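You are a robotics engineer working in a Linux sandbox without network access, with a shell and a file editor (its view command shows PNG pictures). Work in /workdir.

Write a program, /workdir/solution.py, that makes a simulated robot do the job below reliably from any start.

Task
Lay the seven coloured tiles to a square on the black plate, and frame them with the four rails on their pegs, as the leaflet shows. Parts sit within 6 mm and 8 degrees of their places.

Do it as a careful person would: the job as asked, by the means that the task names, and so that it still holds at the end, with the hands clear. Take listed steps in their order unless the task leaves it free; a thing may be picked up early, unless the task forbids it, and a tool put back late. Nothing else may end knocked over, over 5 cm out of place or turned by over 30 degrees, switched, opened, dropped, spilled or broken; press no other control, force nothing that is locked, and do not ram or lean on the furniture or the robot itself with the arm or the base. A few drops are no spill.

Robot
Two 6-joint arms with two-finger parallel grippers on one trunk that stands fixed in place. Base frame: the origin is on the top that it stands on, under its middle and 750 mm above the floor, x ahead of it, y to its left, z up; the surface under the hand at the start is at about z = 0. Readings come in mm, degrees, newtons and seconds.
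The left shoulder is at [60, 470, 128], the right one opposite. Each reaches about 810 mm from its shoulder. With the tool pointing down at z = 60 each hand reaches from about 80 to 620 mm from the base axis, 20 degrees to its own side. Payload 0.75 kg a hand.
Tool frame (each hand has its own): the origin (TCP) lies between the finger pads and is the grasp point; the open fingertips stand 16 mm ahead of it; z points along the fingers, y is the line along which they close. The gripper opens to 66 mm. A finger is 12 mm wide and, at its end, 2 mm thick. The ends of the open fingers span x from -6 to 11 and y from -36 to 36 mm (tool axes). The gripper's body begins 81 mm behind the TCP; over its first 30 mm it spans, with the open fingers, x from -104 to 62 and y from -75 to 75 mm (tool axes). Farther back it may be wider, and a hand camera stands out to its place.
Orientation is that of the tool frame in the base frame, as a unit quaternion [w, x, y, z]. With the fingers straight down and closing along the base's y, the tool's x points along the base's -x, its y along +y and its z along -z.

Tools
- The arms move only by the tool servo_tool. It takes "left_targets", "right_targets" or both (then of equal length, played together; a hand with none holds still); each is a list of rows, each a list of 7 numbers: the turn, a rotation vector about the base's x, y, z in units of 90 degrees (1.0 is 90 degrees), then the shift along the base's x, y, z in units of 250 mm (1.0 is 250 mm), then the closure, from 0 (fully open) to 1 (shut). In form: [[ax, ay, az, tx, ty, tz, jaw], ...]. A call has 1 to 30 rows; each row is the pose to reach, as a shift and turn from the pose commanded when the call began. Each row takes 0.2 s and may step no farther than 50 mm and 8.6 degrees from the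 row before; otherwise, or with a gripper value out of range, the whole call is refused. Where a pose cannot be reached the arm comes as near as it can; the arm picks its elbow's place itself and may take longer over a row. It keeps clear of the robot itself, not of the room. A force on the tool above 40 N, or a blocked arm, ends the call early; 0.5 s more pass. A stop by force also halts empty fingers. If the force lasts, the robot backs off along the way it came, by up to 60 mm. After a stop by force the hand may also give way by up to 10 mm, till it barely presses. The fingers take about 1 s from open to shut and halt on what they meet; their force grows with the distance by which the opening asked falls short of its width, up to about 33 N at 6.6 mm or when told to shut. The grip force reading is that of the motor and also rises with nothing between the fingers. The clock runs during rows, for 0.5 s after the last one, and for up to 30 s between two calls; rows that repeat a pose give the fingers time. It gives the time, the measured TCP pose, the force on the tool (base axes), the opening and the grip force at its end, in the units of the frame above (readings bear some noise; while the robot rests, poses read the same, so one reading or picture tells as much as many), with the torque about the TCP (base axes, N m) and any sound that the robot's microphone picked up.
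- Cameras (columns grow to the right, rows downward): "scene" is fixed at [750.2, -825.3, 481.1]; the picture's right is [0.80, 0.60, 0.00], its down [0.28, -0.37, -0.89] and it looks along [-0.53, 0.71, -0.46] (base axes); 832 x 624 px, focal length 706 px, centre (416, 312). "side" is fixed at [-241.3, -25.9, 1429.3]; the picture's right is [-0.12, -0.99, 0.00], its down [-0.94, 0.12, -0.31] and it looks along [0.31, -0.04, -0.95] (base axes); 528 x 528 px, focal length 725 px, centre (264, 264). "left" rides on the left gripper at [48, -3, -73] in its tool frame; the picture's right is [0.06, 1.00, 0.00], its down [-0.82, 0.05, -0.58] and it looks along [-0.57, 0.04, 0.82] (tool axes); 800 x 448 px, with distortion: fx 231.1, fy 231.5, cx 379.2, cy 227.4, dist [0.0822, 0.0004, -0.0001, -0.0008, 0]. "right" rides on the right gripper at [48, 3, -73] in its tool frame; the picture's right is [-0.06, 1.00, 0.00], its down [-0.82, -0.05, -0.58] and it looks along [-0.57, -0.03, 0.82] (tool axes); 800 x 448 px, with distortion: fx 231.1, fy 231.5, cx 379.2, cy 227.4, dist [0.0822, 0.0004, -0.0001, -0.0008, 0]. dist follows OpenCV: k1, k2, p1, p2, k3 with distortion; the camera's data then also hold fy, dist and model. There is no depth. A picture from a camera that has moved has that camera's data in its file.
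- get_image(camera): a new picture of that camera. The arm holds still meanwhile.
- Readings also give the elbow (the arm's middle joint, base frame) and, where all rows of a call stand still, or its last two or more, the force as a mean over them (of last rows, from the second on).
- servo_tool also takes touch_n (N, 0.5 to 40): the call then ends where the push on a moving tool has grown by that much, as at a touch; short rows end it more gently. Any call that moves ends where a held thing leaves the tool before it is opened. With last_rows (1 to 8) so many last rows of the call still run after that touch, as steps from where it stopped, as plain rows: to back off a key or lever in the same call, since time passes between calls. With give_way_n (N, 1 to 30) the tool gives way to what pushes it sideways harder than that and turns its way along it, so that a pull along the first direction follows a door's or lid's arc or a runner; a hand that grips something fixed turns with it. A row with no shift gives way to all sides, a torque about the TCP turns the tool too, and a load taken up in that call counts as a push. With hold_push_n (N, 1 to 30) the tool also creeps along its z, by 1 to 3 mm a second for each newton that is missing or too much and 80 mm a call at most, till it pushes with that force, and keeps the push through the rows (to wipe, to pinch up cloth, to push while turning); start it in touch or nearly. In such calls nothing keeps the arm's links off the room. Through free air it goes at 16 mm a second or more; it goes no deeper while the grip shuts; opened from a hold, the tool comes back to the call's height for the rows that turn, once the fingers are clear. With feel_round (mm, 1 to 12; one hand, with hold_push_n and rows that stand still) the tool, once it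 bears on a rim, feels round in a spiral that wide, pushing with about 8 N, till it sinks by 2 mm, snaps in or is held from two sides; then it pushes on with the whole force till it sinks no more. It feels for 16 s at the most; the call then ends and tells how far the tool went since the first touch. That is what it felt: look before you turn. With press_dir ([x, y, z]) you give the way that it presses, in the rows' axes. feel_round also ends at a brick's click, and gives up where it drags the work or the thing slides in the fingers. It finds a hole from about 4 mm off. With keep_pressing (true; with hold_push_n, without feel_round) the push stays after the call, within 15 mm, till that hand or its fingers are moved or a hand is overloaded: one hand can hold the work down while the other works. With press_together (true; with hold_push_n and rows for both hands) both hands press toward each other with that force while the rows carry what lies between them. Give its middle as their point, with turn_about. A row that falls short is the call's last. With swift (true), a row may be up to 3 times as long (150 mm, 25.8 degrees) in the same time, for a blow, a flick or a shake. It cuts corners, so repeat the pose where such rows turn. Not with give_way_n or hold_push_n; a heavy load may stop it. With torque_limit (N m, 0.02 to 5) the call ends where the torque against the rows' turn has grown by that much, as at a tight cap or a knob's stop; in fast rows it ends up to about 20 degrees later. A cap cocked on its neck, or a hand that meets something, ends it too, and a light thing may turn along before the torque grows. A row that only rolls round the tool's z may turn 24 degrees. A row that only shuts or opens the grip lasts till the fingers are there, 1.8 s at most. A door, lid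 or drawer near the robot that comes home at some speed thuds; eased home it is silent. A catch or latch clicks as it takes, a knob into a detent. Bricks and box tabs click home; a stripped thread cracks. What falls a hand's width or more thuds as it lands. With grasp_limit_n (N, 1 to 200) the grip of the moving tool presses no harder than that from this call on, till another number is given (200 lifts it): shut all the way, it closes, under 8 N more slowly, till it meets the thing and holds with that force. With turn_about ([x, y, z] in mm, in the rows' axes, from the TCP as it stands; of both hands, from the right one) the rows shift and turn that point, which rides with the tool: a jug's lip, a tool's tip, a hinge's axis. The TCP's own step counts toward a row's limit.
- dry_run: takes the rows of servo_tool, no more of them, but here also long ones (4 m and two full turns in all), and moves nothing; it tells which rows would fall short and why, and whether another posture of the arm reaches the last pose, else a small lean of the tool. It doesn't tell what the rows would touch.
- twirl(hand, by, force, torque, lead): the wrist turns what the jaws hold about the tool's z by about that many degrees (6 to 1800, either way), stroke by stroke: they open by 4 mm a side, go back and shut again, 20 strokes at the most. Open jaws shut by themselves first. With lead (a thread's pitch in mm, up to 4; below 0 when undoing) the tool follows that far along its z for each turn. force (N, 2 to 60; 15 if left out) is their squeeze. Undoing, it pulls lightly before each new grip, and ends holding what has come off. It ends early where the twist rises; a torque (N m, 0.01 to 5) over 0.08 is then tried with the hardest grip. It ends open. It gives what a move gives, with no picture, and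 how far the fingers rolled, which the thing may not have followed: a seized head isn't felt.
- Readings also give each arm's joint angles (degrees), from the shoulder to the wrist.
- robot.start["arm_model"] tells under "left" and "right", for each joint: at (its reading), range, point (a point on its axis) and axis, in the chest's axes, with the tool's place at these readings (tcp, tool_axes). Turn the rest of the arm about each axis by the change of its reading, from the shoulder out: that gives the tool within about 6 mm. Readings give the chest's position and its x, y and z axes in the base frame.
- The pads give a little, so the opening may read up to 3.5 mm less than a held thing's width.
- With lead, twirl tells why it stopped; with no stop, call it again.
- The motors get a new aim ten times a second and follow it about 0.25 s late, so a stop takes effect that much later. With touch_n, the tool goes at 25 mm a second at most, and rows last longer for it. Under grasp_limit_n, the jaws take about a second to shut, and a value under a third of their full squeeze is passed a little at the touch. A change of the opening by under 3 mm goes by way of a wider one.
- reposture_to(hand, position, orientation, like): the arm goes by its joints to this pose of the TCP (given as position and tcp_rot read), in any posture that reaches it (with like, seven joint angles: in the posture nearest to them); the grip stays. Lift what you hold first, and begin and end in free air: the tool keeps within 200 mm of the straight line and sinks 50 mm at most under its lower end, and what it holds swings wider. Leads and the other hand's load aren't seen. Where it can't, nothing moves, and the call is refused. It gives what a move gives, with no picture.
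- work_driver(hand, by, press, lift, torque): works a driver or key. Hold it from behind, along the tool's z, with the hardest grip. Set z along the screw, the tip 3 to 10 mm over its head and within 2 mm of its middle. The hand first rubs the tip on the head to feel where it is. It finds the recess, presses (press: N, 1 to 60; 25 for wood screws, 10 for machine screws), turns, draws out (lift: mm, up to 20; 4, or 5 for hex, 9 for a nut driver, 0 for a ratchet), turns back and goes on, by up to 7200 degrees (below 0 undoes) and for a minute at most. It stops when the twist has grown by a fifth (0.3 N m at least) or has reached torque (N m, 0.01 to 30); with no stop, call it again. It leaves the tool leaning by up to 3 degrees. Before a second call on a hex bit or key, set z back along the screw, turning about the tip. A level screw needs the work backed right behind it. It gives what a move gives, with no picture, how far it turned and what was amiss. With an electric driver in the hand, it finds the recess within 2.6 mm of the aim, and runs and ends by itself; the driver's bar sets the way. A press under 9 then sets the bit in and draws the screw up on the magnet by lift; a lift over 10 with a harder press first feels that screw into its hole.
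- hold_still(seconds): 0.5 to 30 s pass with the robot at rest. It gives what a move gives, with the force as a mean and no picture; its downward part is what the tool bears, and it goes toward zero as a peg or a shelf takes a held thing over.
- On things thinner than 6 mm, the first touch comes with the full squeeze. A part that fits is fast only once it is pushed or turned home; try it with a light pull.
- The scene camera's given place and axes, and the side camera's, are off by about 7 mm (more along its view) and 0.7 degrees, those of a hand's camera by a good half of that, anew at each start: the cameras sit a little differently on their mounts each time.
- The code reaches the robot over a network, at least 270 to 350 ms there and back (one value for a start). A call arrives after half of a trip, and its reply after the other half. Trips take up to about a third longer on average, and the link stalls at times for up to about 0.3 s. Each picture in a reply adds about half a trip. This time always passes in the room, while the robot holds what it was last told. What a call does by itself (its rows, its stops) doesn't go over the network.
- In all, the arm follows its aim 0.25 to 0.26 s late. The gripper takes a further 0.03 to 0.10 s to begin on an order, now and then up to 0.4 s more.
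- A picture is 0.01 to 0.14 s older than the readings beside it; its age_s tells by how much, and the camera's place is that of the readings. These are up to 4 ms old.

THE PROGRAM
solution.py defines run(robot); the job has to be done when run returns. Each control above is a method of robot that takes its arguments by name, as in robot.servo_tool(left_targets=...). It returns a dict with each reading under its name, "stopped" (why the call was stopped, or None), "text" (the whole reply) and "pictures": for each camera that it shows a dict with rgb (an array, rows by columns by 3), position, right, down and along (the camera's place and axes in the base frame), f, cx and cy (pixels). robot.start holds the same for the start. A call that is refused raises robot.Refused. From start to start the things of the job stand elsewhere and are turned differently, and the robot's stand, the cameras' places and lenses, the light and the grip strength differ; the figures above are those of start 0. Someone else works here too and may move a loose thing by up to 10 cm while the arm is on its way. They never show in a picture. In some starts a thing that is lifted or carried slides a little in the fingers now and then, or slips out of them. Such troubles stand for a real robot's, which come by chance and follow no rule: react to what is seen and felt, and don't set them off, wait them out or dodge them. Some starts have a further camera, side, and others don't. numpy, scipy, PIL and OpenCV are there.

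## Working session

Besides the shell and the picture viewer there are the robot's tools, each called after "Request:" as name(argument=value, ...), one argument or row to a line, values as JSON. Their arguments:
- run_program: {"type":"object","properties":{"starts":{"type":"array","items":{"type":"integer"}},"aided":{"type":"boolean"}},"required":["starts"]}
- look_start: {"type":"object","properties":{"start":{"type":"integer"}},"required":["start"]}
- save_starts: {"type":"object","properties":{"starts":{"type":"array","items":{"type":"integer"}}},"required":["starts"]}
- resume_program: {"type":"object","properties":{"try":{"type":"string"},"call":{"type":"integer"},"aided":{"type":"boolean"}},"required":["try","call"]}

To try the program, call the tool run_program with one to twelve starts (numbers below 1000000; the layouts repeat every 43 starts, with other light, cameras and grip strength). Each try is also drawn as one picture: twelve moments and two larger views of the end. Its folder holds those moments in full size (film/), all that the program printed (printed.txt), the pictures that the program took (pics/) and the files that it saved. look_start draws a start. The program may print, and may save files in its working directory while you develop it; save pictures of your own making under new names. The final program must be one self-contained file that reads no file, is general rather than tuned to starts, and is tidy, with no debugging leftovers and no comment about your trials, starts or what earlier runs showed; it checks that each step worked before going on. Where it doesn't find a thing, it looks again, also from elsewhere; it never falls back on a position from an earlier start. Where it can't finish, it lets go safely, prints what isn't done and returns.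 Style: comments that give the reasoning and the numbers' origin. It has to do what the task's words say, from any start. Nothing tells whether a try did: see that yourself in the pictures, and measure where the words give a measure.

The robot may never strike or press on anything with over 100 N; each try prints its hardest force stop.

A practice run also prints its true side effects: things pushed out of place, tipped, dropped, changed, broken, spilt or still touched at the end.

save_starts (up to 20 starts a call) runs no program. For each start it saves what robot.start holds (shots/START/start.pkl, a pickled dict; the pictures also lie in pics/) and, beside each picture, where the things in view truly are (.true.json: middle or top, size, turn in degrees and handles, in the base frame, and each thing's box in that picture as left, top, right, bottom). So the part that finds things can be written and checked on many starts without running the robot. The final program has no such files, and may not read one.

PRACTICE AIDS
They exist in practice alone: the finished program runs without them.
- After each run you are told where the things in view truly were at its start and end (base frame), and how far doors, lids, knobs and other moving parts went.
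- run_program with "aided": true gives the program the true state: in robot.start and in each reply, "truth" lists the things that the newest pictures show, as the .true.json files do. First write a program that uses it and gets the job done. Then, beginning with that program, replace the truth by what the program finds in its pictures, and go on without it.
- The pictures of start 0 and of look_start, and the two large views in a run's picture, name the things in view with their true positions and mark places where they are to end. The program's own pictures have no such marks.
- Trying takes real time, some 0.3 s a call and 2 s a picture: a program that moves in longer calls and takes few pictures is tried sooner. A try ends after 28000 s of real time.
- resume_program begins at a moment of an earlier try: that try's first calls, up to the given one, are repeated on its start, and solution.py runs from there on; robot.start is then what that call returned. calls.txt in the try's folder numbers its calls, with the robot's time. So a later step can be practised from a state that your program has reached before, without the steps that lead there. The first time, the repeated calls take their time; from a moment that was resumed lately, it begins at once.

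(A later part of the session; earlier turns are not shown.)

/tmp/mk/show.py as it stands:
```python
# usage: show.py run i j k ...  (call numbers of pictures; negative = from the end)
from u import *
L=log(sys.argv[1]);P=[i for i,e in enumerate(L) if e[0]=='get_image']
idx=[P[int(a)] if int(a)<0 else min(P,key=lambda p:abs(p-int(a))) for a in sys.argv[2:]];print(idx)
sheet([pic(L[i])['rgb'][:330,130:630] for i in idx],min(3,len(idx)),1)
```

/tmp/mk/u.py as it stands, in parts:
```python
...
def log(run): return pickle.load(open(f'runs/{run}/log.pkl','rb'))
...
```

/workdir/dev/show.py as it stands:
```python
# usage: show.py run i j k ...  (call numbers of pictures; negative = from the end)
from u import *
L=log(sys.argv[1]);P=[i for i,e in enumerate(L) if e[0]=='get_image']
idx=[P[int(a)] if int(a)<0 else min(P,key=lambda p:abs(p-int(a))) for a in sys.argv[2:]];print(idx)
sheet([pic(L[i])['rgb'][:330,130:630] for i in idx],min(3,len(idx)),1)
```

View /workdir/runs/021_start16/film.png

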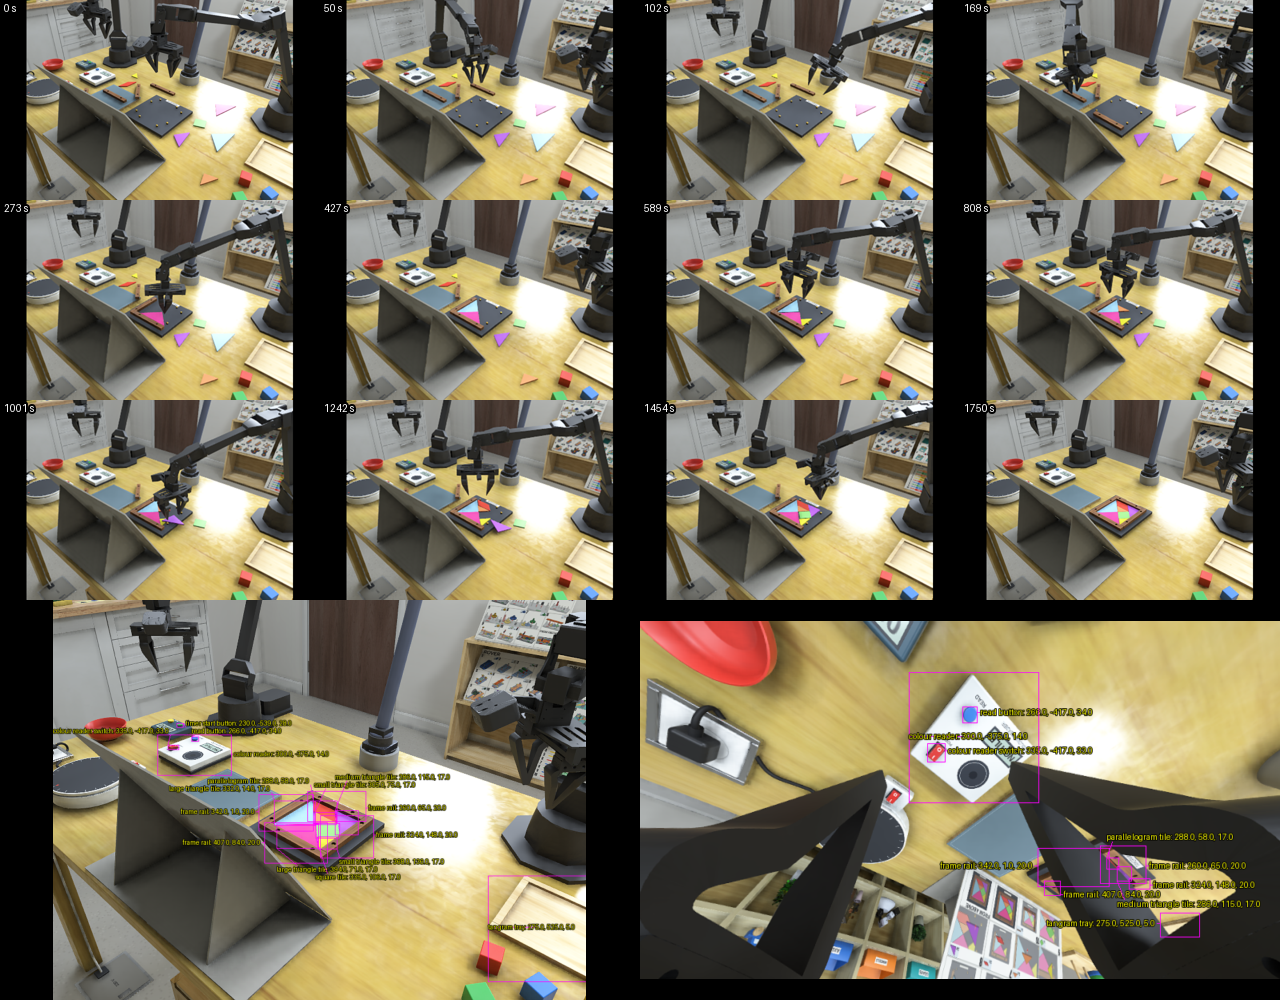

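```bash
cd /workdir; cat dev/mock.txt; tail -qn1 runs/021*/notes.txt
```

```text
0 16s rail:r rail:r pink:l blue:l->[190,30 c0] blue:r yellow:r->[190,30 c0] yellow:l orange:l red:r purple:l green:r rail:r rail:r(c0.7 g3.5 r20.0 foot529 pole681)
1 17s rail:r rail:r pink:l blue:l->[190,-70 c0] blue:r yellow:r(c5.1 g0.0 r6.0 foot168 pole408) orange:l red:r purple:l green:l rail:r rail:r
2 16s rail:r rail:r pink:l blue:l yellow:l orange:l red:r purple:l green:l rail:r!!other14,2->[202,55 c0] rail:l rail:r(c5.1 g0.0 r8.5 foot479 pole582)
3 26s rail:r rail:r orange:l->[252,155 c0] pink:l blue:l yellow:r(c3.1 g2.0 r-9.4 foot474 pole121)->[152,68 c0] yellow:l orange:l red:r purple:l green:l(c0.0 g3.1 r6.0 foot449 pole92)->[278,168 c0] green:l rail:r(c0.0 g3.1 r20.0 foot401 pole421) rail:r
4 27s rail:l(c0.0 g3.1 r2.9 foot641 pole292) rail:r pink:l blue:l yellow:r->[190,55 c0] yellow:l orange:l red:r purple:l green:l rail:r->[202,55 c0] rail:l rail:l(c3.7 g1.0 r5.0 foot426 pole102)->[202,68 c0] rail:l
Traceback (most recent call last):
  File "/workdir/dev/mock.py", line 58, in <module>
    job=setup(st);t=time.time()
  File "/workdir/dev/mock.py", line 39, in setup
    x=th['frame plate'][0];sc.anchor=flat(*x['centre'][:2],wrap(x['yaw']*DEG,np.pi/2));sc.set_plate(sc.anchor)
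      ~~^^^^^^^^^^^^^^^
KeyError: 'frame plate'
[904] real 2682.94 cpu 140.28
[760] real 2172.73 cpu 112.23
[720] real 2127.23 cpu 105.57
[692] real 1947.78 cpu 103.45
```

```bash
cd /workdir && cat > dev/nt.sh <<'EOF'
#!/bin/bash
# usage: nt.sh run from to [pattern to drop]
awk -v a=$2 -v b=$3 '{n=substr($1,2)+0; if(n>=a&&n<=b)print}' /workdir/runs/$1/notes.txt | grep -v -E "${4:-^$}" | cut -c1-${5:-150}
EOF
chmod +x dev/nt.sh; grep -E "fetch|relocate|TROUBLE|nudge|overhang|spot|KEPT" runs/021_start16/notes.txt | tail -n +13 | cut -c1-130
```

```text
[55] fetch rail left 0.0 0.0
[80] KEPT
[80] fetch rail right 0.0 0.0
[107] KEPT
[107] KEPT
[108] fetch pink left 0.09 0.0
[132] KEPT
[132] nudge pink 0 left 0.19 0.2 from [-6.91 13.01  0.12  0.29]
[147] KEPT
[147] fetch blue left 0.0 0.0
[174] KEPT
[174] nudge blue 1 left 0.19 2.0 from [-4.67  7.77  0.29  0.32]
[187] nudge pink 0 left 0.19 2.0 from [0.87 3.   0.06 0.38]
[200] KEPT
[202] relocate yellow right 0.1 0.0 to [177.5  67.5   0. ] 30.0
[213] TROUBLE the yellow tile slipped out of the fingers
[225] spot yellow 0.79 [ 127.84 -206.36    2.95] 0.01
[225] KEPT
[225] relocate yellow right 0.0 0.0 to [177.5  67.5   0. ] 30.0
[241] fetch yellow left 0.0 0.0
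[265] KEPT
[265] nudge yellow 1 left 0.58 0.2 from [-9.2  -3.87  0.42 -1.17]
[278] nudge pink 0 left 0.19 2.0 from [-0.04  4.33  0.18  0.33]
[292] nudge yellow 0 left 2.39 0.2 from [1.7  5.46 0.4  1.15]
[306] nudge yellow 0 left 2.39 0.8 from [1.74 5.06 0.42 1.3 ]
[321] KEPT
[321] fetch orange left 2.02 0.0
[345] KEPT
[345] nudge orange 1 left 0.39 0.2 from [-2.85 -0.71  0.47  1.23]
[358] nudge orange 0 left 0.59 0.2 from [ 0.94 -1.06  0.39 -0.14]
[372] KEPT
[372] fetch red right 1.08 0.35
[402] KEPT
[402] KEPT
[402] fetch purple left 0.0 0.0
[415] TROUBLE the purple tile slipped out of the fingers
[428] spot purple 0.6 [323.17 153.81  19.12] 5.61
[428] KEPT
[434] relocate purple left 16.57 6.12 to [177.5 117.5   0. ] 30.0
[436] TROUBLE seen from close by, the purple tile needs another grasp
[443] KEPT
[449] fetch purple left 24.0 0.0
[461] TROUBLE the left hand does not come down where it should
[473] TROUBLE the yellow tile left the proper place
[486] spot yellow 0.62 [341.02 118.06  17.38] 1.28
[486] nudge yellow 1 left 1.98 0.2 from [-12.92 -10.72   0.03   6.09]
[500] nudge yellow 0 left 5.01 0.2 from [2.62 5.19 0.87 5.77]
[515] KEPT
[521] fetch purple left 24.0 0.0
[524] TROUBLE the purple tile is no longer where it was
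[537] spot purple 0.7 [336.33 191.63  12.31] 12.37
[537] nudge yellow 1 left 0.45 0.2 from [1.55 0.62 0.04 3.49]
[551] KEPT
[557] fetch purple left 0.36 0.0
[584] KEPT
[584] nudge purple 0 left 1.8 0.2 from [-3.35  4.59  0.64  0.85]
[598] KEPT
[598] fetch green left 0.0 0.0
[621] KEPT
[621] nudge purple 0 left 0.63 0.2 from [-7.06  5.68  0.78  9.82]
[636] nudge purple 1 left 2.64 0.2 from [-5.55 -4.41  0.59  1.74]
[650] nudge yellow 0 left 2.72 0.2 from [2.03 2.92 0.24 1.23]
[664] nudge red 1 left 0.39 0.2 from [ 1.34 -1.98  0.52 -2.74]
[678] nudge red 1 left 0.39 0.8 from [ 1.33 -1.94  0.54 -2.79]
[691] overhang -0.7
[691] KEPT
[696] fetch rail left 4.1 3.12
[729] KEPT
[729] fetch rail right 1.39 1.0
[757] KEPT
```

```bash
cd /workdir && dev/nt.sh 021_start16 241 432 "move|rehearse|  plate|  laid" 170
```

```text
[241] fetch yellow left 0.0 0.0
[244]   measure yellow [178.62  68.64   0.05] 29.81 tilt 0.0 1.0 0.32 [0.7 1.  1. ]
[246]   measure yellow [178.86  68.52   0.49] 29.87 tilt 0.01 1.0 0.27 [0.7 1.  1. ]
[248]   land [-0.79  0.18  0.63] force [-0.2 -0.4  8. ]
[249]   closed 30.1 30.46
[251]   held yellow [-1.1   0.61 -1.48 -0.02  0.46 -0.07] 1.0 1.0 gap 30.1
[253]   held yellow [-4.2   0.59 -1.95  0.06  0.44 -0.52] 1.0 1.0 gap 30.1
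[253]   staging 1.2 [-9. -1.] room 3.91 2.38 0.52
[253]   staging 3.07 [ 0.  -1.5] room 3.19 2.59 0.23
[255]   held yellow [-4.25  0.58 -1.81  0.08  0.41 -0.54] 1.0 1.0 gap 30.1
[255]   staging 1.2 [-9.   -1.25] room 4.18 2.45 0.52
[255]   staging 3.21 [ 0.  -1.5] room 3.35 2.58 0.24
[258]   held yellow [-4.26  0.56 -1.68  0.06  0.41 -0.54] 1.0 1.0 gap 30.1
[258]   land [-0.2   0.4  -0.05] room 3.58 [-0.82  1.82  3.43 -0.04] force [0.6 0.  3. ]
[265]   measure pink [363.42  79.99  14.03] -0.01 tilt 0.05 0.97 0.16 [0.66 0.97 0.97]
[265]   measure blue [320.8   32.44  14.24] -0.26 tilt 0.12 0.76 0.2 [0.36 0.76 0.76]
[265]   measure yellow [344.03 125.08  14.42] -1.6 tilt 0.03 0.97 0.25 [0.69 0.97 0.97]
[265]   measure rail [329.27   1.94  14.38] -0.39 tilt 0.03 0.97 0.22 [0.68 0.31 0.25 0.31 0.97 0.97]
[265]   measure rail [394.87  83.95  14.54] 89.59 tilt 0.04 0.92 0.13 [0.64 0.35 0.51 0.15 0.92 0.92]
[265]   inspected pink [-0.13  4.52  0.03  0.42] 0.05 False
[265]   inspected blue [ 0.28 -0.68  0.24  0.17] 0.12 False
[265]   inspected yellow [-9.2  -3.87  0.42 -1.17] 0.03 False
[265]   inspected rail [-0.12 -0.39  0.38  0.04] 0.03 False
[265]   inspected rail [ 0.56 -0.38  0.54  0.03] 0.04 False
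[265] KEPT
[265] nudge yellow 1 left 0.58 0.2 from [-9.2  -3.87  0.42 -1.17]
[269]   land [ 0.49  0.15 -0.43] force [ 0.  -0.6  7.9]
[270]   pushed 26.69 26.0 gave [2.86 2.16 0.19] force [ 1.9 -2.1  8.1]
[278]   measure pink [363.51  79.8   14.18] -0.11 tilt 0.06 0.97 0.17 [0.66 0.97 0.96]
[278]   measure blue [320.78  32.43  14.25] -0.25 tilt 0.13 0.77 0.2 [0.39 0.77 0.77]
[278]   measure yellow [354.77 134.45  14.55] 0.54 tilt 0.04 0.99 0.26 [0.69 0.99 0.99]
[278]   measure rail [329.29   1.94  14.39] -0.39 tilt 0.03 0.97 0.24 [0.68 0.37 0.36 0.42 0.97 0.97]
[278]   measure rail [394.55  84.2   14.47] 89.23 tilt 0.01 0.93 0.13 [0.61 0.67 0.54 0.15 0.93 0.93]
[278]   inspected pink [-0.04  4.33  0.18  0.33] 0.06 False
[278]   inspected blue [ 0.26 -0.69  0.25  0.18] 0.13 False
[278]   inspected yellow [1.47 5.57 0.55 0.98] 0.04 False
[278]   inspected rail [-0.1  -0.39  0.39  0.05] 0.03 False
[278]   inspected rail [ 0.24 -0.13  0.47 -0.34] 0.01 False
[278] nudge pink 0 left 0.19 2.0 from [-0.04  4.33  0.18  0.33]
[283]   land [ 0.1   0.09 -0.2 ] force [-0.1 -0.9  2.2]
[284]   pushed 18.81 16.4 gave [-1.43 -1.31  0.09] force [-1.3 -0.7  7.8]
[292]   measure pink [364.06  73.9   14.43] -0.38 tilt 0.08 0.96 0.19 [0.67 0.95 0.96]
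[292]   measure blue [320.8   32.27  13.94] -0.32 tilt 0.12 0.89 0.2 [0.56 0.89 0.89]
[292]   measure yellow [354.99 134.33  14.4 ] 0.71 tilt 0.03 0.99 0.25 [0.69 0.99 0.99]
[292]   measure rail [329.53   1.9   14.26] -0.39 tilt 0.04 0.95 0.23 [0.65 0.32 0.24 0.37 0.95 0.95]
[292]   measure rail [394.99  83.9   14.48] 89.53 tilt 0.02 0.9 0.15 [0.64 0.22 0.46 0.03 0.9  0.9 ]
[292]   inspected pink [ 0.55 -1.56  0.43  0.05] 0.08 False
[292]   inspected blue [ 0.28 -0.86 -0.06  0.12] 0.12 False
[292]   inspected yellow [1.7  5.46 0.4  1.15] 0.03 False
[292]   inspected rail [ 0.14 -0.42  0.26  0.04] 0.04 False
[292]   inspected rail [ 0.68 -0.43  0.48 -0.04] 0.02 False
[292] nudge yellow 0 left 2.39 0.2 from [1.7  5.46 0.4  1.15]
[296]   land [ 0.13  0.47 -0.34] force [ 0.2 -1.   6.5]
[297]   pushed 12.39 11.5 gave [ 0.73  1.75 -0.08] force [0.3 0.8 8.3]
[306]   measure pink [364.05  73.89  14.5 ] -0.37 tilt 0.08 0.96 0.19 [0.66 0.96 0.96]
[306]   measure blue [320.77  32.28  13.92] -0.35 tilt 0.12 0.89 0.2 [0.58 0.89 0.89]
[306]   measure yellow [355.04 133.93  14.42] 0.86 tilt 0.02 0.99 0.25 [0.69 0.99 0.99]
[306]   measure rail [329.46   1.89  14.21] -0.37 tilt 0.04 0.97 0.24 [0.67 0.34 0.18 0.49 0.97 0.97]
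[306]   measure rail [394.94  83.88  14.49] 89.58 tilt 0.01 0.96 0.14 [0.67 0.23 0.56 0.26 0.96 0.96]
[306]   inspected pink [ 0.54 -1.57  0.5   0.07] 0.08 False
[306]   inspected blue [ 0.25 -0.84 -0.08  0.09] 0.12 False
[306]   inspected yellow [1.74 5.06 0.42 1.3 ] 0.02 False
[306]   inspected rail [ 0.07 -0.44  0.21  0.06] 0.04 False
[306]   inspected rail [ 0.62 -0.45  0.49  0.01] 0.01 False
[306] nudge yellow 0 left 2.39 0.8 from [1.74 5.06 0.42 1.3 ]
[311]   land [0.48 0.95 0.9 ] force [ 0.4 -1.   3.3]
[312]   pushed 14.82 14.9 gave [-0.1  0.  -0.4] force [ 1.2 -1.1  2.3]
[321]   measure pink [364.08  73.85  14.62] -0.41 tilt 0.06 0.95 0.19 [0.64 0.95 0.95]
[321]   measure blue [320.75  32.3   13.91] -0.35 tilt 0.13 0.89 0.2 [0.51 0.89 0.89]
[321]   measure yellow [355.17 130.3   14.39] 2.58 tilt 0.02 1.0 0.25 [0.69 1.   1.  ]
[321]   measure rail [329.47   1.87  14.18] -0.39 tilt 0.05 0.97 0.24 [0.67 0.3  0.28 0.25 0.97 0.97]
[321]   measure rail [394.98  83.91  14.51] 89.52 tilt 0.02 0.94 0.15 [0.66 0.25 0.54 0.15 0.94 0.94]
[321]   inspected pink [ 0.57 -1.61  0.62  0.02] 0.06 False
[321]   inspected blue [ 0.23 -0.83 -0.09  0.08] 0.13 False
[321]   inspected yellow [1.9  1.43 0.39 3.01] 0.02 False
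[321]   inspected rail [ 0.08 -0.45  0.18  0.05] 0.05 False
[321]   inspected rail [ 0.66 -0.42  0.51 -0.05] 0.02 False
[321] KEPT
[321] fetch orange left 2.02 0.0
[324]   measure orange [470.55 387.83  -0.4 ] -119.19 tilt 0.01 1.0 0.33 [0.7 1.  1. ]
[326]   measure orange [470.71 387.77  -0.64] -119.17 tilt 0.03 1.0 0.29 [0.7 1.  1. ]
[328]   land [-0.31 -0.3   0.39] force [ 2.  -0.4  4. ]
[329]   closed 30.1 30.46
[331]   held orange [-0.58 -0.03  0.12 -0.37  0.02 -0.7 ] 0.97 0.97 gap 30.1
[333]   held orange [-0.64 -0.05  0.01 -0.6   0.01 -0.65] 1.0 1.0 gap 30.1
[333]   staging 1.2 [0.   4.75] room 5.97 2.51 0.3
[333]   staging 5.06 [0. 0.] room 2.59 3.99 0.25
[335]   held orange [-0.61 -0.09  0.07 -0.77  0.02 -0.63] 1.0 1.0 gap 30.1
[335]   staging 1.2 [0.   4.75] room 5.97 2.42 0.3
[335]   staging 5.14 [0. 0.] room 2.59 4.0 0.26
[338]   held orange [-0.58 -0.12  0.16 -0.95  0.03 -0.61] 0.97 1.0 gap 30.1
[338]   land [-0.21  0.32  0.35] room 2.86 [-1.68 -0.14  5.21  0.23] force [ 1.1 -1.6  2.7]
[345]   measure pink [364.1   74.48  14.6 ] -0.42 tilt 0.06 0.93 0.19 [0.65 0.93 0.93]
[345]   measure blue [321.    32.73  14.09] -0.37 tilt 0.09 0.86 0.18 [0.57 0.86 0.86]
[345]   measure yellow [355.09 130.33  14.33] 2.59 tilt 0.03 0.99 0.25 [0.69 0.99 0.99]
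[345]   measure orange [296.66  75.27  14.47] 0.8 tilt 0.03 0.98 0.24 [0.69 0.98 0.98]
[345]   measure rail [329.5    1.86  14.33] -0.37 tilt 0.03 0.95 0.23 [0.67 0.33 0.18 0.38 0.95 0.95]
[345]   measure rail [394.88  84.62  14.37] 89.64 tilt 0.04 0.96 0.13 [0.66 0.25 0.6  0.12 0.96 0.96]
[345]   inspected pink [ 0.59 -0.98  0.6   0.02] 0.06 False
[345]   inspected blue [ 0.47 -0.4   0.09  0.07] 0.09 False
[345]   inspected yellow [1.83 1.46 0.33 3.03] 0.03 False
[345]   inspected orange [-2.85 -0.71  0.47  1.23] 0.03 False
[345]   inspected rail [ 0.11 -0.47  0.33  0.07] 0.03 False
[345]   inspected rail [0.56 0.28 0.37 0.08] 0.04 False
[345] KEPT
[345] nudge orange 1 left 0.39 0.2 from [-2.85 -0.71  0.47  1.23]
[349]   land [0.67 0.89 0.35] force [ 0.5 -1.   3.5]
[350]   pushed 7.5 8.1 gave [-0.09  0.35 -0.37] force [ 0.8 -1.5  3.3]
[358]   measure pink [364.13  74.47  14.59] -0.42 tilt 0.06 0.94 0.19 [0.65 0.93 0.94]
[358]   measure blue [321.28  32.56  14.09] -0.58 tilt 0.08 0.83 0.19 [0.54 0.83 0.83]
[358]   measure yellow [355.15 130.33  14.29] 2.61 tilt 0.03 0.99 0.25 [0.69 0.99 0.99]
[358]   measure orange [300.45  74.89  14.39] -0.58 tilt 0.02 0.99 0.25 [0.69 0.99 0.99]
[358]   measure rail [329.51   1.82  14.23] -0.39 tilt 0.05 0.95 0.25 [0.65 0.52 0.45 0.43 0.95 0.95]
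[358]   measure rail [394.97  84.63  14.38] 89.53 tilt 0.01 0.99 0.15 [0.69 0.25 0.38 0.08 0.99 0.99]
[358]   inspected pink [ 0.62 -0.99  0.59  0.01] 0.06 False
[358]   inspected blue [ 0.76 -0.56  0.09 -0.14] 0.08 False
[358]   inspected yellow [1.88 1.46 0.29 3.05] 0.03 False
[358]   inspected orange [ 0.94 -1.06  0.39 -0.14] 0.02 False
[358]   inspected rail [ 0.12 -0.5   0.23  0.05] 0.05 False
[358]   inspected rail [ 0.65  0.3   0.38 -0.04] 0.01 False
[358] nudge orange 0 left 0.59 0.2 from [ 0.94 -1.06  0.39 -0.14]
[363]   land [-0.11  0.71  0.57] force [ 0.7 -1.3  3.2]
[364]   pushed 10.41 9.9 gave [-0.1  0.1 -0.7] force [ 0.9 -1.7  4.8]
[372]   measure pink [364.12  74.47  14.57] -0.42 tilt 0.07 0.94 0.19 [0.64 0.94 0.94]
[372]   measure blue [321.27  32.57  14.01] -0.54 tilt 0.09 0.89 0.19 [0.59 0.89 0.88]
[372]   measure yellow [355.13 130.34  14.32] 2.58 tilt 0.03 0.99 0.25 [0.7  0.99 0.99]
[372]   measure orange [297.73  72.42  14.42] 0.12 tilt 0.02 0.95 0.29 [0.63 0.95 0.94]
[372]   measure rail [329.56   1.81  14.23] -0.35 tilt 0.02 0.95 0.23 [0.65 0.33 0.19 0.42 0.95 0.95]
[372]   measure rail [394.93  84.58  14.38] 89.63 tilt 0.05 0.95 0.13 [0.63 0.26 0.61 0.14 0.95 0.95]
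[372]   inspected pink [ 0.61 -1.    0.57  0.02] 0.07 False
[372]   inspected blue [ 0.74 -0.55  0.01 -0.11] 0.09 False
[372]   inspected yellow [1.86 1.47 0.32 3.01] 0.03 False
[372]   inspected orange [-1.76 -3.55  0.42  0.56] 0.02 False
[372]   inspected rail [ 0.17 -0.51  0.23  0.09] 0.02 False
[372]   inspected rail [0.6  0.24 0.38 0.06] 0.05 False
[372] KEPT
[372] fetch red right 1.08 0.35
[375]   measure red [ 226.32 -213.51   -0.64] 86.79 tilt 0.03 0.98 0.28 [0.7  0.98 0.98]
[375]   measure rail [ 254.73 -112.72    7.67] 40.45 tilt 8.11 0.63 0.84 [ 0.18  0.15  0.09  0.23  0.57 -0.08 -0.06]
[377]   measure red [ 226.31 -213.38   -0.24] 86.77 tilt 0.02 0.85 0.22 [0.53 0.85 0.85]
[379]   land [-0.29  0.64  0.87] force [ 0.8 -0.5  9.5]
[380]   closed 30.4 31.6
[382]   held red [ 0.13  0.61 -0.32 -0.   -0.09 -0.49] 0.94 0.96 gap 30.4
[384]   held red [-0.01  0.    0.2   0.   -0.07 -0.37] 0.96 0.96 gap 30.4
[384]   staging 1.2 [-3.  13.5] room 2.43 2.58 0.75
[384]   staging 5.22 [0.25 0.  ] room 1.64 3.99 0.71
[386]   held red [ 0.02  0.07  0.18 -0.04 -0.05 -0.31] 0.96 0.96 gap 30.4
[386]   staging 1.2 [-3.  13.5] room 2.42 2.64 0.76
[386]   staging 5.2 [0.25 0.  ] room 1.65 4.01 0.71
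[390]   held red [-0.07  1.74 -4.54 -1.26  0.03 -0.85] 0.98 1.0 gap 30.4
[390]   land [-0.38  1.22  1.75] room 0.49 [-4.54  2.63  1.67 -0.48] force [0.1 1.5 3.4]
[390]   staging 1.2 [0.5 0. ] room 1.89 5.01 0.31
[390]   staging 1.2 [0.5 0. ] room 1.89 5.01 0.31
[392]   held red [-0.09  0.13 -3.27 -1.44  0.02 -0.42] 1.0 1.0 gap 30.4
[392]   staging 1.2 [0.25 0.  ] room 1.65 1.62 0.54
[392]   staging 2.05 [0.5 0. ] room 1.9 3.69 0.34
[395]   held red [-0.05  1.77 -4.37 -2.11 -0.06 -0.68] 1.0 1.0 gap 30.4
[395]   land [0.57 0.45 0.28] room 1.55 [-3.03  2.41  1.13 -0.16] force [0.9 1.7 3.2]
[402]   measure pink [365.5   74.25  14.57] -0.16 tilt 0.01 0.97 0.2 [0.66 0.97 0.97]
[402]   measure blue [323.15  31.86  14.28] -0.23 tilt 0.04 0.91 0.2 [0.61 0.91 0.91]
[402]   measure yellow [356.15 129.96  14.63] 2.75 tilt 0.02 0.98 0.28 [0.66 0.98 0.98]
[402]   measure orange [300.03  72.2   14.55] 0.38 tilt 0.04 0.99 0.29 [0.68 0.99 0.99]
[402]   measure red [270.93  59.78  14.52] -0.09 tilt 0.03 0.97 0.24 [0.67 0.97 0.97]
[402]   measure rail [330.94   1.96  14.78] -0.34 tilt 0.1 1.0 0.14 [0.7  0.29 0.32 0.27 1.   1.  ]
[402]   measure rail [396.14  84.4   14.43] 89.83 tilt 0.04 0.96 0.14 [0.66 0.29 0.37 0.14 0.96 0.96]
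[402]   inspected pink [ 0.58 -0.94  0.57  0.03] 0.01 False
[402]   inspected blue [ 1.05 -0.8   0.28 -0.04] 0.04 False
[402]   inspected yellow [1.71 1.41 0.63 2.94] 0.02 False
[402]   inspected orange [-0.88 -3.21  0.55  0.57] 0.04 False
[402]   inspected red [-3.27  0.28  0.52  0.1 ] 0.03 False
[402]   inspected rail [-0.17  0.06  0.78 -0.15] 0.1 False
[402]   inspected rail [0.45 0.22 0.43 0.02] 0.04 False
[402] KEPT
[402] KEPT
[402] fetch purple left 0.0 0.0
[405]   measure purple [377.   226.38   0.14] 143.59 tilt 0.0 1.0 0.24 [0.7 1.  1. ]
[407]   measure purple [376.98 226.02   0.11] 143.47 tilt 0.01 1.0 0.2 [0.7  1.   0.98]
[411]   land [-0.45  0.52  0.13] force [-2.1  0.5  6. ]
[412]   closed 43.1 43.71
[414]   held purple [-0.06 -0.91 -0.15  0.19 -0.07  0.36] 1.0 1.0 gap 43.1
[415] TROUBLE the purple tile slipped out of the fingers
[422]   measure pink [365.42  74.29  14.68] -0.21 tilt 0.06 0.93 0.19 [0.64 0.93 0.93]
[422]   measure blue [323.19  31.78  14.28] -0.32 tilt 0.09 0.86 0.19 [0.56 0.86 0.86]
[422]   measure yellow [356.07 129.51  14.54] 2.15 tilt 0.03 0.63 0.33 [0.33 0.63 0.63]
[422]   measure orange [300.09  72.15  14.78] 0.39 tilt 0.03 0.99 0.25 [0.69 0.99 0.99]
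[422]   measure red [271.05  59.62  14.76] -0.06 tilt 0.02 0.98 0.18 [0.68 0.98 0.98]
[422]   measure rail [330.97   1.37  14.16] -0.19 tilt 0.05 0.97 0.25 [0.67 0.36 0.19 0.48 0.97 0.97]
[422]   measure rail [396.03  84.37  14.47] 89.77 tilt 0.02 0.97 0.14 [0.67 0.24 0.57 0.08 0.97 0.97]
[422]   inspected pink [ 0.5  -0.9   0.68 -0.02] 0.06 False
[422]   inspected blue [ 1.09 -0.88  0.28 -0.13] 0.09 False
[422]   inspected yellow [1.63 0.96 0.54 2.34] 0.03 False
[422]   inspected orange [-0.82 -3.25  0.78  0.58] 0.03 False
[422]   inspected red [-3.15  0.12  0.76  0.13] 0.02 False
[422]   inspected rail [-0.14 -0.53  0.16  0.  ] 0.05 False
[422]   inspected rail [ 0.34  0.18  0.47 -0.04] 0.02 False
[428]   measure green [259.39 233.55   0.  ] 65.12 tilt 0.01 1.0 0.35 [0.7 1.  1. ]
[428]   measure green [258.65 233.36  -0.23] 65.36 tilt 0.02 1.0 0.5 [0.7 1.  1. ]
[428]   measure purple [323.28 153.59  16.64] -147.08 tilt 5.61 0.57 0.35 [0.51 0.16 0.18]
[428] spot purple 0.6 [323.17 153.81  19.12] 5.61
[428] KEPT
```

```bash
cd /workdir && dev/nt.sh 021_start16 174 200 "measure|rail" 170; dev/nt.sh 021_start16 251 278 "measure|rail|inspected" 170;  dev/nt.sh 021_start16 333 372 "measure|rail|inspected|  laid" 170
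```

```text
[174]   plate [320.72  74.46] [-0.11 -0.29  0.44 -0.01  0.11 -0.05] 82 76
[174]   laid pink [ 0.45  2.16  0.21 -0.01] 0.96 0.2
[174]   laid blue [-4.81  7.63 -0.07  0.29] 1.0 0.26
[174]   inspected pink [0.49 2.23 0.58 0.12] 0.09 False
[174]   inspected blue [-4.67  7.77  0.29  0.32] 0.05 False
[174] KEPT
[174] nudge blue 1 left 0.19 2.0 from [-4.67  7.77  0.29  0.32]
[175] move left [288.9   63.88  60.8 ] -135.72 1 miss [-0.34 -0.03  1.13] None
[177]   rehearse [ 0.02 -0.08  0.19]
[178]   land [-0.43  0.16 -0.27] force [-0.9 -0.2  7. ]
[179]   pushed 31.0 28.8 gave [ 0.51 -1.17  0.07] force [-0.3 -0.9  6.5]
[183] move left [305.72  74.46 105.  ] 0.0 1 miss [-0.9  -0.25  0.1 ] None
[184]   plate [320.72  74.46] [ 0.11 -0.06  0.28 -0.01  0.09 -0.04] 106 100
[184]   laid pink [0.81 3.32 0.09 0.43] 0.97 0.33
[184]   laid blue [ 2.36 -0.29 -0.01 -0.18] 0.73 0.32
[186] move left [335.72  74.46 105.  ] 180.0 1 miss [-1.52  0.3  -2.45] None
[187]   plate [320.72  74.46] [ 0.23 -0.04  0.34  0.01  0.1  -0.04] 83 77
[187]   laid pink [ 0.87  2.81 -0.    0.44] 1.0 0.27
[187]   laid blue [ 2.47 -0.88 -0.   -0.22] 0.98 0.3
[187]   inspected pink [0.87 3.   0.06 0.38] 0.11 False
[187]   inspected blue [ 2.38 -0.63  0.01 -0.19] 0.12 False
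[187] nudge pink 0 left 0.19 2.0 from [0.87 3.   0.06 0.38]
[188] move left [337.19 100.79  60.8 ] -135.72 1 miss [ 0.85 -0.21  1.89] None
[190]   rehearse [ 0.68  0.77 -0.61]
[191]   land [ 0.4  -0.84 -0.37] force [ 0.9 -1.1  5.1]
[192]   pushed 13.73 12.1 gave [-1.27 -0.62  0.09] force [-0.2 -1.6  7.4]
[196] move left [305.72  74.46 105.  ] 0.0 1 miss [-1.01 -1.23  3.11] None
[197]   plate [320.72  74.46] [ 0.61 -0.45  0.35 -0.01  0.1  -0.05] 106 100
[197]   laid pink [ 1.19 -0.52 -0.01 -0.02] 0.94 0.34
[197]   laid blue [ 1.78 -0.59 -0.02 -0.08] 0.83 0.32
[199] move left [335.72  74.46 105.  ] 180.0 1 miss [-0.47  0.05 -2.89] None
[200]   plate [320.72  74.46] [ 0.23 -0.26  0.27 -0.02  0.08 -0.07] 82 76
[200]   laid pink [ 0.95 -1.18  0.01 -0.08] 0.98 0.28
[200]   laid blue [ 1.65 -1.27  0.01 -0.17] 0.95 0.31
[200]   inspected pink [ 1.06 -0.94  0.33 -0.14] 0.13 False
[200]   inspected blue [ 1.69 -0.96  0.24 -0.13] 0.14 False
[200] KEPT
[251]   held yellow [-1.1   0.61 -1.48 -0.02  0.46 -0.07] 1.0 1.0 gap 30.1
[252] move left [354.04 124.62  61.48] -0.65 1 miss [-1.13  1.01 -0.21] None
[253]   held yellow [-4.2   0.59 -1.95  0.06  0.44 -0.52] 1.0 1.0 gap 30.1
[253]   plate [320.72  74.46] [ 0.33 -0.28  0.41 -0.01  0.05 -0.03] 58 58
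[253]   laid pink [ 1.26 -1.32  0.01 -0.07] 0.94 0.27
[253]   laid blue [ 2.07 -1.56  0.02 -0.1 ] 0.93 0.29
[253]   staging 1.2 [-9. -1.] room 3.91 2.38 0.52
[253]   staging 3.07 [ 0.  -1.5] room 3.19 2.59 0.23
[255]   held yellow [-4.25  0.58 -1.81  0.08  0.41 -0.54] 1.0 1.0 gap 30.1
[255]   plate [320.72  74.46] [ 0.28  0.09  0.18  0.01 -0.   -0.1 ] 34 34
[255]   laid pink [ 1.34 -1.56  0.01  0.04] 0.88 0.27
[255]   laid blue [ 2.14 -1.8   0.01  0.  ] 0.77 0.3
[255]   staging 1.2 [-9.   -1.25] room 4.18 2.45 0.52
[255]   staging 3.21 [ 0.  -1.5] room 3.35 2.58 0.24
[256]   rehearse [-0.49  0.49  0.2 ]
[258]   held yellow [-4.26  0.56 -1.68  0.06  0.41 -0.54] 1.0 1.0 gap 30.1
[258]   plate [320.72  74.46] [ 0.36 -0.08  0.21  0.01 -0.01 -0.1 ] 32 32
[258]   laid pink [ 1.34 -1.56  0.01  0.04] 0.59 0.3
[258]   laid blue [ 2.07 -1.98  0.01  0.04] 0.91 0.32
[258]   land [-0.2   0.4  -0.05] room 3.58 [-0.82  1.82  3.43 -0.04] force [0.6 0.  3. ]
[261] move left [305.72  74.46 105.  ] 0.0 1 miss [-2.44 -3.75 -0.9 ] None
[262]   plate [320.85  75.79] [-0.    0.    0.3   0.    0.11 -0.  ] 106 100
[262]   laid pink [-0.12  4.48  0.16  0.39] 0.97 0.34
[262]   laid blue [ 0.37 -0.37 -0.    0.17] 0.71 0.31
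[262]   laid yellow [-8.46 -3.53 -0.27 -0.93] 0.91 0.48
[264] move left [335.72  74.46 105.  ] 180.0 1 miss [ 0.17  2.28 -0.54] None
[265]   plate [320.85  75.79] [-0.15  0.    0.38  0.    0.1   0.02] 84 78
[265]   laid pink [-0.16  4.41 -0.24  0.43] 0.95 0.19
[265]   laid blue [ 0.29 -0.96  0.    0.16] 0.95 0.32
[265]   laid yellow [-9.37 -3.8  -0.08 -1.15] 1.0 0.32
[265] KEPT
[265] nudge yellow 1 left 0.58 0.2 from [-9.2  -3.87  0.42 -1.17]
[266] move left [330.28 109.23  60.8 ] -45.44 1 miss [1.22 1.36 0.75] None
[268]   rehearse [ 0.56 -0.16  0.36]
[269]   land [ 0.49  0.15 -0.43] force [ 0.  -0.6  7.9]
[270]   pushed 26.69 26.0 gave [2.86 2.16 0.19] force [ 1.9 -2.1  8.1]
[274] move left [305.85  75.79 105.  ] 0.0 1 miss [-1.56 -1.61  3.19] None
[275]   plate [320.85  75.79] [ 0.03 -0.12  0.35 -0.01  0.09  0.01] 107 101
[275]   laid pink [-0.04  4.38  0.15  0.12] 0.95 0.33
[275]   laid blue [ 0.3  -0.35  0.04  0.19] 0.73 0.31
[275]   laid yellow [1.8  5.75 0.15 0.66] 0.97 0.49
[277] move left [335.85  75.79 105.  ] 180.0 1 miss [-0.36  0.24 -3.8 ] None
[278]   plate [320.85  75.79] [ 0.08 -0.05  0.47  0.    0.1  -0.  ] 83 77
[278]   laid pink [-0.1   4.33  0.02  0.37] 0.98 0.22
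[278]   laid blue [ 0.24 -0.94  0.    0.15] 0.98 0.31
[278]   laid yellow [ 1.25  5.75 -0.12  0.95] 1.0 0.31
[278] nudge pink 0 left 0.19 2.0 from [-0.04  4.33  0.18  0.33]
[333]   held orange [-0.64 -0.05  0.01 -0.6   0.01 -0.65] 1.0 1.0 gap 30.1
[333]   plate [320.85  75.79] [ 0.79 -0.18  0.29  0.04  0.01  0.08] 50 48
[333]   staging 1.2 [0.   4.75] room 5.97 2.51 0.3
[333]   staging 5.06 [0. 0.] room 2.59 3.99 0.25
[335]   held orange [-0.61 -0.09  0.07 -0.77  0.02 -0.63] 1.0 1.0 gap 30.1
[335]   plate [320.85  75.79] [ 0.33 -0.09  0.34  0.06  0.04  0.07] 46 44
[335]   staging 1.2 [0.   4.75] room 5.97 2.42 0.3
[335]   staging 5.14 [0. 0.] room 2.59 4.0 0.26
[336]   rehearse [-0.51 -0.23 -0.63]
[338]   held orange [-0.58 -0.12  0.16 -0.95  0.03 -0.61] 0.97 1.0 gap 30.1
[338]   plate [320.85  75.79] [ 0.3  -0.31  0.5   0.02 -0.04  0.  ] 39 37
[338]   land [-0.21  0.32  0.35] room 2.86 [-1.68 -0.14  5.21  0.23] force [ 1.1 -1.6  2.7]
[341] move left [305.85  75.79 105.  ] 0.0 1 miss [-1.86 -1.63  2.76] None
[342]   plate [320.85  75.79] [ 0.7  -0.3   0.51  0.01  0.09 -0.03] 107 101
[344] move left [335.85  75.79 105.  ] 180.0 1 miss [ 0.92 -0.26 -3.98] None
[345]   plate [320.85  75.79] [ 0.39 -0.13  0.28 -0.    0.1  -0.03] 84 78
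[345] KEPT
[345] nudge orange 1 left 0.39 0.2 from [-2.85 -0.71  0.47  1.23]
[346] move left [280.16  75.9   60.8 ] -90.44 1 miss [0.34 1.29 1.56] None
[348]   rehearse [ 0.39 -0.5   0.06]
[349]   land [0.67 0.89 0.35] force [ 0.5 -1.   3.5]
[350]   pushed 7.5 8.1 gave [-0.09  0.35 -0.37] force [ 0.8 -1.5  3.3]
[354] move left [305.85  75.79 105.  ] 0.0 1 miss [0.45 0.19 4.81] None
[355]   plate [320.85  75.79] [ 0.62 -0.32  0.3   0.    0.1  -0.02] 106 100
[357] move left [335.85  75.79 105.  ] 180.0 1 miss [-2.23 -0.48 -4.99] None
[358]   plate [320.85  75.79] [ 0.28 -0.16  0.36  0.    0.08 -0.03] 82 77
[358] nudge orange 0 left 0.59 0.2 from [ 0.94 -1.06  0.39 -0.14]
[359] move left [313.57  91.39  60.8 ] -45.44 1 miss [-0.06  0.05 -0.32] None
[361]   rehearse [-1.3   0.51  0.24]
[362]   rehearse [ 0.14 -1.28 -0.3 ]
[363]   land [-0.11  0.71  0.57] force [ 0.7 -1.3  3.2]
[364]   pushed 10.41 9.9 gave [-0.1  0.1 -0.7] force [ 0.9 -1.7  4.8]
[368] move left [305.85  75.79 105.  ] 0.0 1 miss [-3.24 -1.51  1.66] None
[369]   plate [320.85  75.79] [ 1.09 -0.46  0.46 -0.    0.1  -0.02] 108 102
[371] move left [335.85  75.79 105.  ] 180.0 1 miss [ 1.01  0.29 -1.95] None
[372]   plate [320.85  75.79] [ 0.49 -0.04  0.22 -0.01  0.1  -0.05] 84 78
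[372] KEPT
[372] fetch red right 1.08 0.35
```

```bash
cd /workdir && cat > dev/cl.py <<'EOF'
from u import *
L=log(sys.argv[1]);arm=sys.argv[2]
for i in range(int(sys.argv[3]),int(sys.argv[4])+1):
    n,k,r=L[i]
    if n=='servo_tool':
        rows=np.array(k.get(arm+'_targets',[[0]*7]))
        print(i,len(rows),'last',rows[-1]*[90,90,90,250,250,250,1],'t',r['clock'],'pos',r[arm+'_position'],'F',r[arm+'_wrist_force'],'gap',r[arm+'_finger_gap'],r[arm+'_grip_force'],r['stopped'],r.get('sound',''))
    else: print(i,n)
EOF
python3 dev/cl.py 021_start16 left 255 272; python3 -c "
import sys;sys.path.insert(0,'dev')
from u import *
L=log('021_start16');print(L[259][2]['text']);print(L[259][2].keys())"; python3 dev/show.py 021_start16 255 258 262 265 275 278
```

```text
255 get_image
256 12 last [ 0.26 -0.06  0.34  0.85  0.38 -2.73  1.  ] t 541.3 pos [366.8, 121.0, 48.2] F [1.3, -2.1, 3.2] gap 30.1 27.2 None 
257 12 last [ -0.26  -0.08  -0.03   0.47  -0.36 -12.15   1.  ] t 544.6 pos [367.1, 121.0, 36.0] F [0.6, 0.0, 3.0] gap 30.1 27.0 None 
258 get_image
259 1 last [0.   0.   0.   0.   0.   0.   0.49] t 546.8 pos [365.1, 118.0, 35.9] F [-1.7, 0.4, 3.8] gap 33.2 0.3 None 
260 4 last [-1.89 -1.6  -0.45  0.39 -6.1  65.09  0.49] t 548.5 pos [366.4, 117.6, 84.3] F [0.1, 0.5, -3.1] gap 32.9 0.0 None 
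261 2 last [  1.27   2.59   0.68 -55.27 -48.08  23.57   0.  ] t 549.7 pos [312.7, 67.3, 119.8] F [-5.4, 8.2, -2.2] gap 66.0 0.0 None 
262 get_image
263 20 last [   1.26   -6.27 -138.22   22.67    3.11    0.81    0.  ] t 555.3 pos [333.7, 72.0, 120.2] F [-6.1, 7.6, -2.8] gap 66.0 0.1 None 
264 6 last [  0.34  -1.5  -41.42   6.09   2.66   0.23   0.  ] t 557.3 pos [339.5, 73.7, 120.2] F [-5.9, 7.5, -2.7] gap 66.0 0.1 None 
265 get_image
266 20 last [ -2.54   5.05 134.22  -0.26  32.53 -33.95   0.98] t 563.7 pos [339.7, 105.3, 78.3] F [4.0, -6.0, -1.9] gap 0.0 21.1 None 
267 9 last [  0.83   1.16  -0.33  -1.88  -0.16 -41.22   0.98] t 566.3 pos [338.9, 104.6, 50.8] F [0.9, -1.2, 4.2] gap 0.0 21.5 None 
268 12 last [-0.36 -0.26  0.14 -0.22 -0.52 -3.36  0.98] t 569.6 pos [339.2, 103.9, 47.8] F [1.3, -1.2, 4.0] gap 0.0 21.6 None 
269 9 last [ -0.06   0.1    0.01  -0.42   0.16 -16.33   0.98] t 572.3 pos [339.3, 104.2, 31.0] F [0.0, -0.6, 7.9] gap 0.0 21.4 None 
270 1 last [0.  0.  0.  0.  0.  0.  0.6] t 573.8 pos [342.1, 106.4, 31.2] F [1.9, -2.1, 8.1] gap 26.0 0.1 None 
271 1 last [0.   0.   0.   0.   0.   0.   0.98] t 575.2 pos [334.7, 99.2, 31.3] F [1.7, -5.0, 6.5] gap 0.0 20.9 None 
272 4 last [-2.23 -1.43 -0.7  -1.26 -8.69 64.71  0.98] t 576.9 pos [336.8, 100.0, 76.4] F [0.9, -0.6, -4.3] gap 0.0 21.1 None 
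clock: 546.8
left_position: [365.1, 118.0, 35.9]
left_tcp_rot: [0.011, -0.017, 1.0, -0.016]
left_wrist_force: [-1.7, 0.4, 3.8]
left_mean force: [-0.99, 0.31, 3.02]
left_moment: [-0.21, -0.08, -0.01]
left_finger_gap: 33.2
left_grip_force: 0.3
left_joint angles: [48.9, 26.9, 0.0, 89.4, 0.4, 61.4, 50.7]
left_elbow: [184.2, 327.0, 369.0]
right_position: [283.9, -435.1, 228.6]
right_tcp_rot: [0.027, -0.359, 0.933, -0.009]
right_wrist_force: [1.1, 0.2, -0.6]
right_mean force: [1.36, 0.26, -0.37]
right_moment: [-0.05, -0.06, -0.05]
right_finger_gap: 66.0
right_grip_force: 0.1
right_joint angles: [9.2, -27.3, 0.0, 116.1, -0.4, 88.0, -32.9]
right_elbow: [-24.0, -483.9, 422.1]
left joints allow a turn about the tool's z of: [220.0, -120.0]
chest position: [-0.2, -0.1, 127.9]
chest axes: [[1.0, 0.0, 0.0], [0.0, 1.0, 0.0], [0.0, 0.0, 1.0]]
dict_keys(['stopped', 'text', 'clock', 'left_position', 'left_tcp_rot', 'left_wrist_force', 'left_mean force', 'left_moment', 'left_finger_gap', 'left_grip_force', 'left_joint angles', 'left_elbow', 'right_position', 'right_tcp_rot', 'right_wrist_force', 'right_mean force', 'right_moment', 'right_finger_gap', 'right_grip_force', 'right_joint angles', 'right_elbow', "left joints allow a turn about the tool's z of", 'chest position', 'chest axes', 'pictures'])
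[255, 258, 262, 265, 275, 278]
```

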